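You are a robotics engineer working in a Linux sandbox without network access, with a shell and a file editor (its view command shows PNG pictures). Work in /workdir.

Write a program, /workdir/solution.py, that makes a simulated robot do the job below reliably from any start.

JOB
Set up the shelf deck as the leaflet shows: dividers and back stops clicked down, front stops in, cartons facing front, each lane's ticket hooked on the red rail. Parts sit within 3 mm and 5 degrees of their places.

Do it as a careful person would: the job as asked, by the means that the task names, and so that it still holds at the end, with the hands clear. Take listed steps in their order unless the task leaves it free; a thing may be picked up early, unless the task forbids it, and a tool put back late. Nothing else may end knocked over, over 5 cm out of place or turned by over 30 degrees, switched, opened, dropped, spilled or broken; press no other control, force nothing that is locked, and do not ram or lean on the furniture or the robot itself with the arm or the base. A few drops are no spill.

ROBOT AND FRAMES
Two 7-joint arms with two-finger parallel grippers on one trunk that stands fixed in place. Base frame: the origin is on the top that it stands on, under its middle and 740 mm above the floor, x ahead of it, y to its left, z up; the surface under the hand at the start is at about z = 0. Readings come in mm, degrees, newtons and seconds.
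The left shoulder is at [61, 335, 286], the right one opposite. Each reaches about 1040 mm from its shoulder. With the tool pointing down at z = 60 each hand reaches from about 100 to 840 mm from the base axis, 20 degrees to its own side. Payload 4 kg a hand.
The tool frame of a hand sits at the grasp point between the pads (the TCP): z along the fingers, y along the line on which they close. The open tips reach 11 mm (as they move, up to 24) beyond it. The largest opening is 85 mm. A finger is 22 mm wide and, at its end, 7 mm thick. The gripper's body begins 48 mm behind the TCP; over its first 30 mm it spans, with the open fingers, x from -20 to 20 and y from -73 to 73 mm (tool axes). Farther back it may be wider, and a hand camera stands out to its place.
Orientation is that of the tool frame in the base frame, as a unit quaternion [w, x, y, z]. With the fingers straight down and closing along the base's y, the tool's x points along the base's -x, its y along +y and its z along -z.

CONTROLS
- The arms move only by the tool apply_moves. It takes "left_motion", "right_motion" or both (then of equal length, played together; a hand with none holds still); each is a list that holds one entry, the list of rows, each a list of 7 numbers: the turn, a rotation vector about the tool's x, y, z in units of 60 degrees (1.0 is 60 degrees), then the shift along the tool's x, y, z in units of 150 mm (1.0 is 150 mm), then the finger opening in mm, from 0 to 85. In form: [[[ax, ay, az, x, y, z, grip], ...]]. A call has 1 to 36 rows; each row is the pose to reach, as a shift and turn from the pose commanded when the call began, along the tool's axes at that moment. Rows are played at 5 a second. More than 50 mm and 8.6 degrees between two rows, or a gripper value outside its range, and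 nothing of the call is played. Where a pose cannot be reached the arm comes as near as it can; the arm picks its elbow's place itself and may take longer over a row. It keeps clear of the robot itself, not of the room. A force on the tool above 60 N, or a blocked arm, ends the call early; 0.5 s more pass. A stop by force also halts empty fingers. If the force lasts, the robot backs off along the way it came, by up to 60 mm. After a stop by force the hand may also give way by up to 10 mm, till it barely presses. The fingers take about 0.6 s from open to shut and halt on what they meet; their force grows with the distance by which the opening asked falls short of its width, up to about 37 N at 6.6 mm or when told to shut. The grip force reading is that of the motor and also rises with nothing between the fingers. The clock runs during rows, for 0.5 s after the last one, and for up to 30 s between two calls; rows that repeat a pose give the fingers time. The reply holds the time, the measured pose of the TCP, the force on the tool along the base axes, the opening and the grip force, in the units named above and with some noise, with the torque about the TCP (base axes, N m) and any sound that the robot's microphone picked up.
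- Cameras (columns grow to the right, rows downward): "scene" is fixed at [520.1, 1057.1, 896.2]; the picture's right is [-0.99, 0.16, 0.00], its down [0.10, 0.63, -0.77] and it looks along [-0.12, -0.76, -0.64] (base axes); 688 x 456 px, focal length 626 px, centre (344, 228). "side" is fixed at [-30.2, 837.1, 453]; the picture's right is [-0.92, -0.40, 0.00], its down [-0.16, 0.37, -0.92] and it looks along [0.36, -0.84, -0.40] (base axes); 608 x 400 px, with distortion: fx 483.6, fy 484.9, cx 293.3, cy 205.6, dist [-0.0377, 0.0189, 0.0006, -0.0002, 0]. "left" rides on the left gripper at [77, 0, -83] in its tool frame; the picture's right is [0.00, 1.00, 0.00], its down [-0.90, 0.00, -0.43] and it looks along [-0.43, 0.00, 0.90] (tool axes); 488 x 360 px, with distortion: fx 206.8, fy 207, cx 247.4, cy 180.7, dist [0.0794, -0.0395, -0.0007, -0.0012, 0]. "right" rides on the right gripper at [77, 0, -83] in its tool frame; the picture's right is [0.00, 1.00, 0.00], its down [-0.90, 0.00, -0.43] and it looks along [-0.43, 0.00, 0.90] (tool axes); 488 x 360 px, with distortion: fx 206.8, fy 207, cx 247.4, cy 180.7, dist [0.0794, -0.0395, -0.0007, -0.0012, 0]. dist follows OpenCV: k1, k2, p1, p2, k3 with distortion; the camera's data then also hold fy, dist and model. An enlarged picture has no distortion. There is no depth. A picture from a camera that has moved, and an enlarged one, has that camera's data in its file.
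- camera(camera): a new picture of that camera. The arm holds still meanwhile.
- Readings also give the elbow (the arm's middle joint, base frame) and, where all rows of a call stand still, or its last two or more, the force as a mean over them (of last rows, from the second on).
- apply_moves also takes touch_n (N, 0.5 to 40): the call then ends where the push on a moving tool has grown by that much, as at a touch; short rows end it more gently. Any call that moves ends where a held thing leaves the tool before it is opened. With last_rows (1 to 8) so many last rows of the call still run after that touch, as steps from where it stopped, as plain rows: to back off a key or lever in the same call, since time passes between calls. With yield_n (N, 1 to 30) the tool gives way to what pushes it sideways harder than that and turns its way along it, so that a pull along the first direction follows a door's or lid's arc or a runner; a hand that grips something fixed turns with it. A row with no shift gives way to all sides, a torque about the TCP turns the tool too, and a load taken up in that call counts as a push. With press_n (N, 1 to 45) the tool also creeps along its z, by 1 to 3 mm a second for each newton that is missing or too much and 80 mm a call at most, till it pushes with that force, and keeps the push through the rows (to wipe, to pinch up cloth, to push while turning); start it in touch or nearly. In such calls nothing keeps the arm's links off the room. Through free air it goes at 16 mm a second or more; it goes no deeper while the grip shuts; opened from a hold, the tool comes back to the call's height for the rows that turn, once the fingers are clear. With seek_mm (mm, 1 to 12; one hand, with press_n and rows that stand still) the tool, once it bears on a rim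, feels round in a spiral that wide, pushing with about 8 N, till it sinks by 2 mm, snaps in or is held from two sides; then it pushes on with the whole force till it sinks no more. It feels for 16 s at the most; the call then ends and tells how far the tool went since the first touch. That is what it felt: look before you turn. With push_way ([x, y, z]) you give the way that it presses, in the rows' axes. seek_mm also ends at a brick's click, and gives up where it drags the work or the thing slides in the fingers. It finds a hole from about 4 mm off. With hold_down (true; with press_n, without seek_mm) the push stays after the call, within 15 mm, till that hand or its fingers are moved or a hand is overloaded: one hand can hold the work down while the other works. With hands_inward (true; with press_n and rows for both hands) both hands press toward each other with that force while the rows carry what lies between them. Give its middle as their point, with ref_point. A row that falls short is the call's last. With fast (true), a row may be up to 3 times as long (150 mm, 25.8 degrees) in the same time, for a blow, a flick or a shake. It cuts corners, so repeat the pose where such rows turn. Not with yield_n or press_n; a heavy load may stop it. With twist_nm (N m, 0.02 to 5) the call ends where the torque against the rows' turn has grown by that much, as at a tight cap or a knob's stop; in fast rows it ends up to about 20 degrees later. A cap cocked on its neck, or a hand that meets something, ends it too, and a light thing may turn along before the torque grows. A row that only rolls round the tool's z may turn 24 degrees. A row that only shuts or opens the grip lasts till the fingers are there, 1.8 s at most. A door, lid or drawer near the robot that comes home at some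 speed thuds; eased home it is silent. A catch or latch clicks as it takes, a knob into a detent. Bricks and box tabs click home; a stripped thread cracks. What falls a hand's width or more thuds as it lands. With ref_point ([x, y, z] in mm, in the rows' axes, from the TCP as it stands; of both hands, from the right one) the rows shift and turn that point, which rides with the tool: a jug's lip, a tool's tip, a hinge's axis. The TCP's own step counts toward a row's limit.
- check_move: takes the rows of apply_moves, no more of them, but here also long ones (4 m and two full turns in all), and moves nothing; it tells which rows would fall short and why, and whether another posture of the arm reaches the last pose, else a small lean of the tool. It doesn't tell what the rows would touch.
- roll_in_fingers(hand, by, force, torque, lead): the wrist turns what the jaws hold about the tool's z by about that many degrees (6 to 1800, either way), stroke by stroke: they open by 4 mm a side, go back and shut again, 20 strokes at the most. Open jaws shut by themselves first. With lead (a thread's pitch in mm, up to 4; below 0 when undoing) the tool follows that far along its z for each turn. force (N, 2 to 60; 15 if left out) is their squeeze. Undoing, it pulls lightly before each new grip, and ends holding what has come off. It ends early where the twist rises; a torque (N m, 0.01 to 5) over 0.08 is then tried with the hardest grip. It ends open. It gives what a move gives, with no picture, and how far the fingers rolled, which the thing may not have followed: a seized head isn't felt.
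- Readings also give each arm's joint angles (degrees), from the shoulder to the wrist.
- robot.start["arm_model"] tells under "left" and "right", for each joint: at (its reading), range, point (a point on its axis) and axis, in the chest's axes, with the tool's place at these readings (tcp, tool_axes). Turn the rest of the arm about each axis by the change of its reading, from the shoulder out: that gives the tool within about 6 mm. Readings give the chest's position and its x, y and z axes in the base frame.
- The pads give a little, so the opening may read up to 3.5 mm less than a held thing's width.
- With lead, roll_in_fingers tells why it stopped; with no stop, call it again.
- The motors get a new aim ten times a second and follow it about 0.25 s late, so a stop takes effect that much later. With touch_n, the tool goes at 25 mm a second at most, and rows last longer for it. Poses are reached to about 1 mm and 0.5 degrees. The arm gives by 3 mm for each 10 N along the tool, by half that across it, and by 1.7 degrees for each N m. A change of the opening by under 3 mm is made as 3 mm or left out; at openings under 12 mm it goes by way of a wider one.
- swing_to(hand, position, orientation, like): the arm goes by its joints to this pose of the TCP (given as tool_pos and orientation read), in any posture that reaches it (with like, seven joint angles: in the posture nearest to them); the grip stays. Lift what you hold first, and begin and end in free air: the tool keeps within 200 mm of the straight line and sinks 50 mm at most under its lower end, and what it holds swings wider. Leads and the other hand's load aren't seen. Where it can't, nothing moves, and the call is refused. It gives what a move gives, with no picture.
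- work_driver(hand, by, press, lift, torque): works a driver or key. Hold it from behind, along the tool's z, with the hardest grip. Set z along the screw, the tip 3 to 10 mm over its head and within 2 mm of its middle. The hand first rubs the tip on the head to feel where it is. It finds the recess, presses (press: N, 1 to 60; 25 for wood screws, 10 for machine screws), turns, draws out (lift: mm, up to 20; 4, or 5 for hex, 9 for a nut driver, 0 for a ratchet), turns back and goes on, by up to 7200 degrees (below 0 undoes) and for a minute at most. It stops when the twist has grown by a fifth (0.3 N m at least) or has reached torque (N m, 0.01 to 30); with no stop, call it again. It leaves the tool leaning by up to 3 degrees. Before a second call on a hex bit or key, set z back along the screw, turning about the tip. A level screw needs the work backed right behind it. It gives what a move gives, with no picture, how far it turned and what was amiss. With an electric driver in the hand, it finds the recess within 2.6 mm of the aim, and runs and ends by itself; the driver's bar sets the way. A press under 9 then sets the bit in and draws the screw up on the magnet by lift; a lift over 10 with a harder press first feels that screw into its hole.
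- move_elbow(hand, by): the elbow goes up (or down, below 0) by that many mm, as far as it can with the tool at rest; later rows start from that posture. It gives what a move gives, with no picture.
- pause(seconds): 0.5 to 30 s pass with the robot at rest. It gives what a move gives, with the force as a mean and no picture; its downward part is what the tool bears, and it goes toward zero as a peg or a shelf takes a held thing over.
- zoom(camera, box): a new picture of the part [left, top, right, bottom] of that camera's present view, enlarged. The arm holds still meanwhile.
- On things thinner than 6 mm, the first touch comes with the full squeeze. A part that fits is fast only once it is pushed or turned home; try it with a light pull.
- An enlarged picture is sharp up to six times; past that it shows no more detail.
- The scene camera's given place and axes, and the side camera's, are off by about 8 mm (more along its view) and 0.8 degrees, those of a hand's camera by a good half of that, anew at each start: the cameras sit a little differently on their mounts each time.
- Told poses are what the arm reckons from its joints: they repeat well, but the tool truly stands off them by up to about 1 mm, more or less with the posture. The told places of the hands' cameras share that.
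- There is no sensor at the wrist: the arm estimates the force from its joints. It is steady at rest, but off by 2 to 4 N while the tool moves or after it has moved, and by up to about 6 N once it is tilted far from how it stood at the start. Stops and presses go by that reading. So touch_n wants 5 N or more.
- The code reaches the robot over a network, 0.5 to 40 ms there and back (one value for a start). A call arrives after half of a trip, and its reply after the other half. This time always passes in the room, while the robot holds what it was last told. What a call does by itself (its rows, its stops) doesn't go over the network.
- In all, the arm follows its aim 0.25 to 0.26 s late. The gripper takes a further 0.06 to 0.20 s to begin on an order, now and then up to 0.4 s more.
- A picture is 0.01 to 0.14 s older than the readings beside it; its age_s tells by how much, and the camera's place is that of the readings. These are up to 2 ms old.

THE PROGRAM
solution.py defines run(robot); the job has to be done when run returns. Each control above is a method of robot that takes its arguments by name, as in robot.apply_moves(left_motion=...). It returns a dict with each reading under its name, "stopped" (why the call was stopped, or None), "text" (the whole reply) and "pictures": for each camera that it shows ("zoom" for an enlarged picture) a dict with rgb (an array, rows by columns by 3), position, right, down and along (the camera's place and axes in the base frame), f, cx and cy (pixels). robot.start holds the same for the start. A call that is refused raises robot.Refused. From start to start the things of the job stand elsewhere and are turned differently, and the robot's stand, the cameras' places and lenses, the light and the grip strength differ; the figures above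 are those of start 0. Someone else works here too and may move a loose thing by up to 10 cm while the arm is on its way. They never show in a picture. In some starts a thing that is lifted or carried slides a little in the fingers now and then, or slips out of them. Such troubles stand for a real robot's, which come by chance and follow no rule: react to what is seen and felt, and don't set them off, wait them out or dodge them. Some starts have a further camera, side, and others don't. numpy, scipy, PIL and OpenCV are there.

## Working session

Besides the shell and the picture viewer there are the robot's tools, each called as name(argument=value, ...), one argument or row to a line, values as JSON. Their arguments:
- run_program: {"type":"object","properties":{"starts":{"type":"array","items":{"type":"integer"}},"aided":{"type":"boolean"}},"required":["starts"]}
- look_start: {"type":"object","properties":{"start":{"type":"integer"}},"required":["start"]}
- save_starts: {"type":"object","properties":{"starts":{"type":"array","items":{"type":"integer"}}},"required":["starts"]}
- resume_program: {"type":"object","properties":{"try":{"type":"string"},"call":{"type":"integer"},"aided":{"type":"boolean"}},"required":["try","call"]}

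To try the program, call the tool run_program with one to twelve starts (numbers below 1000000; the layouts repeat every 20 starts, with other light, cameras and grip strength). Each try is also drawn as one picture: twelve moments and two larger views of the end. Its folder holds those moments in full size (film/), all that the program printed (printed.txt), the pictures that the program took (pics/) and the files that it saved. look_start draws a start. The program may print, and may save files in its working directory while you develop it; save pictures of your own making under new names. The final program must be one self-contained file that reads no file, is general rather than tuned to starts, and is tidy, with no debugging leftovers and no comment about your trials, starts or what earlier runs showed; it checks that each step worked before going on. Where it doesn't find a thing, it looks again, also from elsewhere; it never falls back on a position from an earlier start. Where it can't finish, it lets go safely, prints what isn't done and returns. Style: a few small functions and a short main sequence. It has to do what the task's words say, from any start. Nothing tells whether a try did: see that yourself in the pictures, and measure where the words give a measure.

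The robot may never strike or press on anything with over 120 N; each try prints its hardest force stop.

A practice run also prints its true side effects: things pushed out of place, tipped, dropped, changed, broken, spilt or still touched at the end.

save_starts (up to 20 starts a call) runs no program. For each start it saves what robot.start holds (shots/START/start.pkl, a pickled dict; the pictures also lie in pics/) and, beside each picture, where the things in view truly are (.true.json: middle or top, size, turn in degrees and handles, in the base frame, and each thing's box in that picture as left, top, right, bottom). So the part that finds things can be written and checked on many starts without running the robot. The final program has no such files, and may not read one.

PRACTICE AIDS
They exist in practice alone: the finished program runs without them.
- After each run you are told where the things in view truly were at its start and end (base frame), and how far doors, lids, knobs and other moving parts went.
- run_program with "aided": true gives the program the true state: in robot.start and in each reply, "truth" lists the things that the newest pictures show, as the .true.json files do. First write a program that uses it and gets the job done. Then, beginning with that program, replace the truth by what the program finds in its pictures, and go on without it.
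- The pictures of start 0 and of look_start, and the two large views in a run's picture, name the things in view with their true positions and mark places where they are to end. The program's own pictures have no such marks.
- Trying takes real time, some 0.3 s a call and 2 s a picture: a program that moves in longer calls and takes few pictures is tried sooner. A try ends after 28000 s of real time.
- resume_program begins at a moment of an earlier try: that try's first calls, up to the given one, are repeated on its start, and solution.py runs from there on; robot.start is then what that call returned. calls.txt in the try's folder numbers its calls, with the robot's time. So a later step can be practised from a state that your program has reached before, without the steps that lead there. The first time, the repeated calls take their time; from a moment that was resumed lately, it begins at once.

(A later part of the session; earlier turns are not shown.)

```bash
cd /workdir; wc -l dev/src/*; cat dev/src/70_handle* ; cat dev/src/90_main*
```

```text
   182 dev/src/10_geometry.py
    66 dev/src/20_shapes.py
   111 dev/src/25_kinds.py
   213 dev/src/30_vision.py
   161 dev/src/35_search.py
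   200 dev/src/40_arm.py
   138 dev/src/45_scene.py
   221 dev/src/50_survey.py
   130 dev/src/55_recover.py
   159 dev/src/60_plan.py
   286 dev/src/70_handle.py
   130 dev/src/90_main.py
  1997 total
# ---------------------------------------------------------------- handling the parts

NUDGES = twists((8, 8, 0, 0, 0, 8), (2, 2))


def set_true(scene, view, frame, others):
    """Take the small error of its arm out of a view, by the deck. Tells whether the view shows enough of that."""
    T, quality = fit(frame, scene.deck.pose, [view], (1, 1, 0.3, 0, 0, 0), 2.5, others)
    note("   anchor", view.arm.name, quality, Edges(frame, T, view, 1, others).count, T[:3, 3] - scene.deck.pose[:3, 3], view.arm.shift[:3, 3])  #DEV
    if quality > 0.5:
        view.shift = scene.deck.pose @ inverse(T) @ view.shift
        view.arm.correct(view.shift @ inverse(view.arm.shift))
    return quality > 0.5


def take_bearings(scene, part):
    """Look at the deck, to follow it where it has slid and to take out the arms' own small errors."""
    deck, (frame, others) = scene.deck, scene.frame(part)
    views = [view for view in close_views(scene, deck) if Edges(frame, deck.pose, view, 1, others).count > 40]
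    if not views:
        note("   no bearings")  #DEV
        return
    shifts = twists((16, 16, 0, 0, 0, 5), (2, 1))
    T, quality = refit(frame, deck.pose, views, (3, 3, 0, 0, 0, 1), others, deck.pose, shifts)
    distance, angle = offset(T, deck.pose)
    note("   bearings", len(views), quality, untwist(inverse(deck.pose) @ T)[[0, 1, 5]])  #DEV
    shot("deck", views, [(frame, T)]) if quality < 0.55 or distance > 1 else None  #DEV
    if quality < 0.35:
        raise Missing(deck)
    if distance > 1.2 or angle > 0.3:
        note("MOVED deck", quality, untwist(inverse(deck.pose) @ T)[[0, 1, 5]])  #DEV
        scene.move_deck(T)
    for view in views:
        set_true(scene, view, *scene.frame(part))


def watch(scene, arm, part, keep_clear):
    """Bring a free hand's camera to where it sees much of a part, clear of the poses that the other hand will take."""
    points, hindrances = apply(part.pose, part.shape.sharp), scene.bodies(part) + arm.other.bodies()

    def sight(T):
        camera = T @ arm.eye
        hidden = [s.hides(apply(inverse(U), points), apply(inverse(U), camera[:3, 3])) for s, U in hindrances]
        seen = ~np.any(hidden, axis=0)
        q = apply(inverse(camera), points[seen])
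        uv = q[:, :2] / np.maximum(q[:, 2:], 1)
        uv = uv[(np.abs(uv) < 0.5).all(1)]
        if len(uv) < 3 or not hands_clear(keep_clear, T, 40):
            return 0
        return cv2.contourArea(cv2.convexHull(uv.astype(np.float32))) * len(uv) / len(points)

    spots = [arm.viewpoint(part.middle, -arm.side * azimuth, 62, distance)
             for azimuth in (80, 100, 120, 140) for distance in (340, 390)]
    options = [(sight(T) / (1 + 0.2 * arm.strain(T)), T) for T in spots if arm.strain(T) < 4]
    present = sight(arm.tool)
    for merit, T in sorted(options, key=lambda option: -option[0])[:4]:
        if present >= 0.55 * merit or gap_between(hand_shape(85), T, scene.bodies(), 25) >= 25 and go(scene, arm, T):
            break


def close_views(scene, part):
    return [arm.look(part.corners, 20) for arm in scene.arms if arm.faces(part.middle)]


def measure_hold(scene, arm):
    """Find how a part really sits between the fingers."""
    part, views = arm.load, close_views(scene, arm.load)
    pivot = arm.tool @ pose(z=tip_reach(arm.grasp.width) - 10)
    slides = twists((12, 0, 12, 0, 30, 0), (2, 3)) + [0, 0, 6, 0, 0, 0]
    sigma = 3, 0.5, 3, 0.4, 5, 2.5 if arm.grasp.width > 20 else 0.3
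    T, quality = refit(part.shape, part.pose, views, sigma, scene.bodies(part), pivot, slides)
    note("  hold", len(views), quality, untwist(inverse(pivot) @ T @ inverse(part.pose) @ pivot))  #DEV
    shot("hold " + part.kind.name, views, [(part.shape, T)])  #DEV
    if quality > 0.3:
        part.pose = T
    if part.kind.prints:
        face_front(scene, part, views)
    arm.grasp = Grasp(inverse(part.pose) @ arm.tool, arm.grasp.width)


def grip(arm, part, grasp):
    """Close on a part, gently if it is soft, and tell whether it is held. The pads pull it into line with them."""
    arm.fingers(grasp.width - 2.5 if part.kind.soft else 0)
    if not arm.holds():
        arm.play([arm.tool] * 2)
    note("  grip", arm.gap, arm.squeeze, arm.force)  #DEV
    if not arm.holds() or abs(arm.gap - grasp.width) > 3.5:
        arm.fingers(min(85, max(arm.gap, grasp.width) + PICK_SLACK))
        return False
    error = untwist(inverse(part.pose @ grasp.pose) @ arm.tool) * [1, 0, 1, 0, 1, 0]
    arm.load, arm.grasp, part.lost_at = part, Grasp(grasp.pose @ twist(error), grasp.width), None
    return True


def release(arm, slack):
    opening, arm.load = arm.grasp.opening(slack), None
    arm.fingers(opening)


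def reach_for(arm, tool):
    """Feel the way down to a pose at a part, and tell whether nothing was in the way."""
    arm.play([raised(backed(tool), (arm.tool - backed(tool))[2, 3])] * 2)
    arm.play(arm.line(arm.tool, backed(tool), 10) + arm.line(backed(tool), tool, 5), touch_n=12)
    note("  at", untwist(inverse(tool) @ arm.tool), arm.force)  #DEV
    return offset(arm.tool, tool)[0] < 3


def pick(scene, arm, part, grasp, onward=None):
    """Look at a part once more from above and take it, if the arm can then get on to a further pose.

    At a part that lies flat, the tips go right down onto the top."""
    arm.grip = 85
    tool = part.pose @ grasp.pose
    travel(scene, arm, scene.overhead([(hand_shape(grasp.opening(PICK_SLACK)), backed(tool))], backed(tool)))
    way = [raised(arm.tool, 30)] + arm.line(arm.tool, backed(tool)) + [tool]
    make_room(scene, arm, way)
    if onward is not None and not arm.risk(onward):
        A, B = (raised(T, 200 - min(tool[2, 3], onward[2, 3])) for T in (tool, onward))
        make_room(scene, arm, way + [A] + arm.line(A, B) + [onward], 0)
    view, sigma = arm.look(part.corners, 25), (3, 3, 0.3, 0.2, 0.2, 3)
    T, quality = refit(part.shape, part.pose, [view], sigma, scene.bodies(part), pose(*part.middle), NUDGES)
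    note("  seen", quality, T[:3, 3] - part.pose[:3, 3], offset(T, part.pose)[1])  #DEV
    shot("pick " + part.kind.name, [view], [(part.shape, T)])  #DEV
    if quality > 0.35:
        part.pose = part.origin = T
        arm.grip, sink = grasp.opening(PICK_SLACK), 1.2 * part.lies_flat
        if reach_for(arm, raised(T, -sink) @ grasp.pose) and grip(arm, part, grasp):
            return arm.play(arm.line(arm.tool, raised(arm.tool, 24), 8))
        arm.move(backed(arm.tool), 10)
        withdraw(scene, arm)
    arm.mishaps.append(tool)
    raise Missing(part)


def change_hands(giver, grasp):
    """Close the other hand on a held part, which may pull it out of this one, and let go if the other has it."""
    part, giver.load = giver.load, None
    if grip(giver.other, part, grasp):
        release(giver, 2 * PICK_SLACK)
    elif giver.holds():
        giver.load = part


def hand_over(scene, giver, grasp):
    """Pass the part in one hand to the other, which takes it by another grasp."""
    taker, part, held = giver.other, giver.load, giver.grasp.pose
    back = pose(z=-next((by for by in (70, 100) if hands_clear([grasp.pose @ pose(z=-by)], held, 36)), 130))
    cost, T = meeting(scene, giver, giver.grasp, grasp)
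    if cost == np.inf:
        raise Failed(f"the hands cannot meet to pass the {part.kind.name}")
    park(scene, taker)
    travel(scene, giver, T @ held)
    taker.grip = 85
    if go(scene, taker, part.pose @ grasp.pose @ back):
        measure_hold(scene, giver)
        taker.grip, tool = grasp.opening(2 * PICK_SLACK), part.pose @ grasp.pose
        taker.play(taker.line(taker.tool, tool @ back) + [tool @ back])
        taker.move(tool, 5, touch_n=12)
        note("  taker at", untwist(inverse(tool) @ taker.tool))  #DEV
        if offset(taker.tool, tool)[0] < 3:
            change_hands(giver, grasp)
    idle = giver if taker.load else taker
    idle.move(idle.tool @ back, 20)
    idle.grip = 85
    park(scene, idle)
    if giver.load:
        taker.mishaps.append(T @ grasp.pose)
        raise Failed(f"the hands cannot meet to pass the {part.kind.name}")
    if not taker.load:
        raise Missing(part)


def height_over(arm, goal):
    return arm.load.pose[2, 3] - goal[2, 3]


def push_home(arm, goal):
    """Feel for the hole if the held part has landed on its rim, click the part down, and tell whether it is home."""
    kind = arm.load.kind
    note("  touch", height_over(arm, goal), (arm.load.pose[:3, 3] - goal[:3, 3])[:2], arm.force)  #DEV
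    clicked = False
    if height_over(arm, goal) > 3.5 and not kind.soft:
        clicked = arm.press(12, seek_mm=3)
        note("  SOUGHT", height_over(arm, goal), (arm.load.pose[:3, 3] - goal[:3, 3])[:2], arm.force)  #DEV
        arm.press(2)
    if height_over(arm, goal) > 3.5:
        return False
    if kind.clicks:
        for force in (22, 34, 45):
            clicked = clicked or arm.press(force)
        note("  pressed", clicked, height_over(arm, goal), arm.force)  #DEV
        arm.press(2)
    return clicked or not kind.clicks


def take_up_play(scene, arm, goal):
    """Ease a part off its seat and centre it. The fingers spring wide as they open, so they must clear other parts."""
    part, wide = arm.load, hand_shape(arm.grasp.opening(22))
    neighbours = [(t.shape, t.pose) for t in scene.things if t.kind.play and t is not part]
    clear = (by for by in range(1, 7) if gap_between(wide, raised(goal, by) @ arm.grasp.pose, neighbours, 1) >= 1)
    lift = max(next(clear, 7), height_over(arm, goal) + 1)
    for _ in range(3):
        x, y, z = (inverse(goal) @ part.pose)[:3, 3] * [*part.kind.play, 1]
        note("  centre", lift, x, y, z)  #DEV
        if np.hypot(x, y) > 0.5 or z < lift - 1.5:
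            arm.move(goal @ pose(-x, -y, lift - z) @ inverse(goal) @ arm.tool, 4)


def put(scene, arm, place):
    """Line the held part up over its place on the deck, seat it and let go."""
    part, kind = arm.load, arm.load.kind

    def way():
        return [scene.deck.pose @ pose(x, 0, z) @ place @ arm.grasp.pose for x, z in (kind.hover, kind.gate, (0, -1.5))]

    travel(scene, arm, way()[0])
    watch(scene, arm.other, part, way() + [raised(arm.tool, 80)])
    take_bearings(scene, part)
    measure_hold(scene, arm)
    goal, (hover, gate, home) = scene.deck.pose @ place, way()
    if offset(arm.tool, hover)[1] > 40 or crowding(scene, part, arm.grasp, goal, PUT_SLACK) == np.inf:
        raise Failed(f"the {kind.name} sits awkwardly in the hand")
    make_room(scene, arm, [raised(hover, 80), hover, gate, home])
    arm.play(arm.line(arm.tool, hover) + arm.line(hover, gate, 5) + arm.line(gate, home, 4), touch_n=7)
    if not push_home(arm, goal):
        arm.mishaps.append(home)
        raise Failed(f"the {kind.name} does not go in")
    if kind.play:
        take_up_play(scene, arm, goal)
    release(arm, PUT_SLACK)


def set_down(scene, arm, place):
    """Stand the held part on the bare top."""
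    part, goal = arm.load, scene.deck.pose @ place
    travel(scene, arm, raised(goal, 40) @ arm.grasp.pose)
    watch(scene, arm.other, part, [raised(arm.tool, by) for by in (-40, 0, 80)])
    measure_hold(scene, arm)
    arm.move(raised(goal, 15) @ arm.grasp.pose, 15)
    arm.move(raised(goal, -1.5) @ arm.grasp.pose, 4, touch_n=6)
    release(arm, PICK_SLACK)
    withdraw(scene, arm)
    scene.lose(part)


def drag(scene, arm, part, start, shift):
    """Slide a low part along the top with the shut finger tips pressed on it."""
    arm.grip = 0
    travel(scene, arm, raised(start, 30))
    make_room(scene, arm, [start, shift @ start, raised(shift @ start, 120)])
    arm.move(raised(start, -8), 4, touch_n=6)
    arm.move(shift @ arm.tool, 4, press_n=7, push_way=(-arm.tool[2, :3]).tolist())
    withdraw(scene, arm)
    part.pose = shift @ part.pose
    scene.lose(part)


def can_retouch(scene, part):
    with contextlib.suppress(Blocked):
        return not part.kind.clicks and part.retouches < 2 and plan(scene, [part], [(0, part.seat)])
    return False


def check_seat(scene, part, views):
    """Measure a part that should sit on the deck. One that is off its place, or nearly so, counts as loose again."""
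    seat, middle = scene.deck.pose @ part.seat, pose(*part.shape.middle)
    part.pose, quality = refit(part.shape, seat, views, (2, 2, 1, 1, 1, 2), scene.bodies(part), seat @ middle, NUDGES)
    error = misfit(part.kind, part.pose, seat)
    note("  sits", quality, untwist(inverse(seat @ middle) @ part.pose @ middle), *offset(seat @ middle, part.pose @ middle))  #DEV
    shot("sits " + part.kind.name + str(part.colour) + str(int(part.seat[0, 3])), views, [(part.shape, part.pose)])  #DEV
    if quality < 0.35 or error > 0.85 and (quality < 0.6 or part.kind.clicks):
        raise Missing(part)
    if error > 1 or error > 0.72 and can_retouch(scene, part):
        part.seat, part.retouches = None, part.retouches + 1
        raise Failed(f"a {part.kind.name} is off its place")


def inspect(scene):
    """Look at the finished deck from several sides, and check the parts that can slide."""
    views = look_about(scene, scene.deck.pose[:3, 3] + [-50, 0, 80], 130)[1]
    views = [view for view in views if set_true(scene, view, *scene.frame())]
    if len(views) < 2:
        raise Missing(scene.deck)
    for part in [thing for thing in scene.things if thing.kind.play]:
        note("  inspect", part.kind.name, part.colour)  #DEV
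        check_seat(scene, part, views)
# ---------------------------------------------------------------- the job

ATTEMPTS = 20
Step = collections.namedtuple("Step", "kind colour place")


def steps(lanes):
    """The leaflet's steps in their order: a kind of part, its colour if that matters, and its place on the deck."""
    outer_first = [(lanes[k], LANES[k]) for k in (0, 2, 1)]
    return ([Step(DIVIDERS, None, pose(0, y, DECK_TOP)) for y in DIVIDER_LINES]
            + [Step(BACK_STOPS, None, pose(32, y, DECK_TOP)) for y in LANES]
            + [Step(FRONT_STOPS, None, pose(-62.1, y, DECK_TOP - 12)) for y in LANES]
            + [Step(CARTONS, colour, pose(x, y, DECK_TOP)) for x in (-6.7, -42.2) for colour, y in outer_first]
            + [Step(TICKETS, colour, pose(-84.5, y, DECK_TOP - 10)) for colour, y in outer_first])


def still_open(scene, job):
    return [step for step in job if not scene.is_filled(step.kind, step.place)]


def take(scene, parts, places):
    """Get one of some parts into a hand that can bring it to one of some places. Returns that arm and place."""
    part, arm, grasp, final_grasp, goal = plan(scene, parts, places)
    if not arm.load:
        pick(scene, arm, part, grasp, scene.deck.pose @ goal @ grasp.pose if final_grasp is grasp else None)
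    if final_grasp is grasp:
        return arm, goal
    hand_over(scene, arm, final_grasp)
    return arm.other, goal


def make_way(scene, parts):
    """Put aside what is in a hand, else a loose part that stands close to some parts; else shift one of these."""
    bodies = [(part.shape, part.pose) for part in parts]
    neighbours = [t for t in scene.loose_parts() if t.kind not in RACKS and t not in parts]
    gaps = {t: gap_between(t.shape, t.pose, bodies, 60) for t in neighbours}
    held = [arm.load for arm in scene.arms if arm.load]
    for part in held or sorted((t for t in gaps if gaps[t] < 60), key=gaps.get) + parts:
        with contextlib.suppress(Blocked):
            note("ASIDE", part.kind.name, part.pose)  #DEV
            return set_down(scene, *take(scene, [part], free_places(scene, part)))
    for part in [part for part in parts if not held and part.corners[:, 2].max() < 80]:
        with contextlib.suppress(Blocked):
            return drag(scene, *plan_drag(scene, part))
    for arm in scene.arms:
        arm.mishaps.clear()
    if not held:
        raise Missing(parts[0])


def bring(scene, kind, colour, place):
    """One try at bringing a part to its place. One that has fallen onto the deck is taken first."""
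    parts = [t for t in scene.loose_parts() if t.kind is kind and colour in (None, t.colour)]
    parts = [t for t in parts if DECK.distance(apply(inverse(scene.deck.pose), t.middle * [1, 1, 0.05])) < 0] or parts
    places = [(0, place)] + kind.two_sided * [(0, place @ HALF_TURN)] + kind.soft * [(6, raised(place, 14))]
    try:
        arm, goal = take(scene, parts, places)
    except Blocked:
        make_way(scene, parts)
        raise
    part = arm.load
    put(scene, arm, goal)
    part.seat = raised(goal, place[2, 3] - goal[2, 3])
    part.pose = scene.deck.pose @ part.seat
    withdraw(scene, arm)
    take_bearings(scene, part)
    check_seat(scene, part, close_views(scene, part))
    for arm in scene.arms:
        arm.mishaps.clear()


def carry_on(scene, job):
    """Find what is lost, or try the first open step, or else check the work. Tells whether all is done."""
    try:
        if scene.lost:
            find_again(scene, scene.lost[0])
            scene.lost.pop(0)
        elif still_open(scene, job):
            keep(scene)  #DEV
            bring(scene, *still_open(scene, job)[0])
        else:
            keep(scene)  #DEV
            inspect(scene)
            return True
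    except Stuck:
        untangle(scene)
        raise
    return False


def work_through(scene, job):
    """Do the steps in their order. Where something goes wrong, go on from there."""
    troubles, done = collections.Counter(), False
    while not done:
        try:
            done = carry_on(scene, job)
        except (Failed, scene.robot.Refused) as trouble:
            note("TROUBLE", trouble)  #DEV
            if isinstance(trouble, Missing):
                scene.lose(trouble.thing)
            troubles[len(still_open(scene, job))] += 5 if isinstance(trouble, Unseen) else 1
            if max(troubles.values()) >= ATTEMPTS:
                raise Failed(str(trouble)) from trouble


def clear_away(scene, arm):
    """Put down what a hand still holds, and take the hand away from the work."""
    with contextlib.suppress(Failed, scene.robot.Refused):
        if arm.load:
            make_way(scene, [arm.load])
    with contextlib.suppress(Failed, scene.robot.Refused):
        if arm.load:
            arm.move(raised(arm.tool, -arm.load.corners[:, 2].min()), 5, touch_n=6)
            release(arm, PICK_SLACK)
        park(scene, arm)


def run(robot):
    robot = Counted(robot)  #DEV
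    scene, job = Scene(robot), []
    try:
        job = steps(survey_until_done(scene))
        scene.lanes = [job[k].colour for k in (10, 12, 11)]  #DEV
        work_through(scene, job)
    except (Failed, robot.Refused) as trouble:
        note("FAILED", trouble)  #DEV
        left = [" ".join(filter(None, (step.colour, step.kind.name))) for step in still_open(scene, job)]
        print(f"Stopped, as {trouble}. Not done:", ", ".join(left) or ("the last check" if job else "the whole job"))
    for arm in sorted(scene.arms, key=lambda arm: not arm.load):
        clear_away(scene, arm)
```

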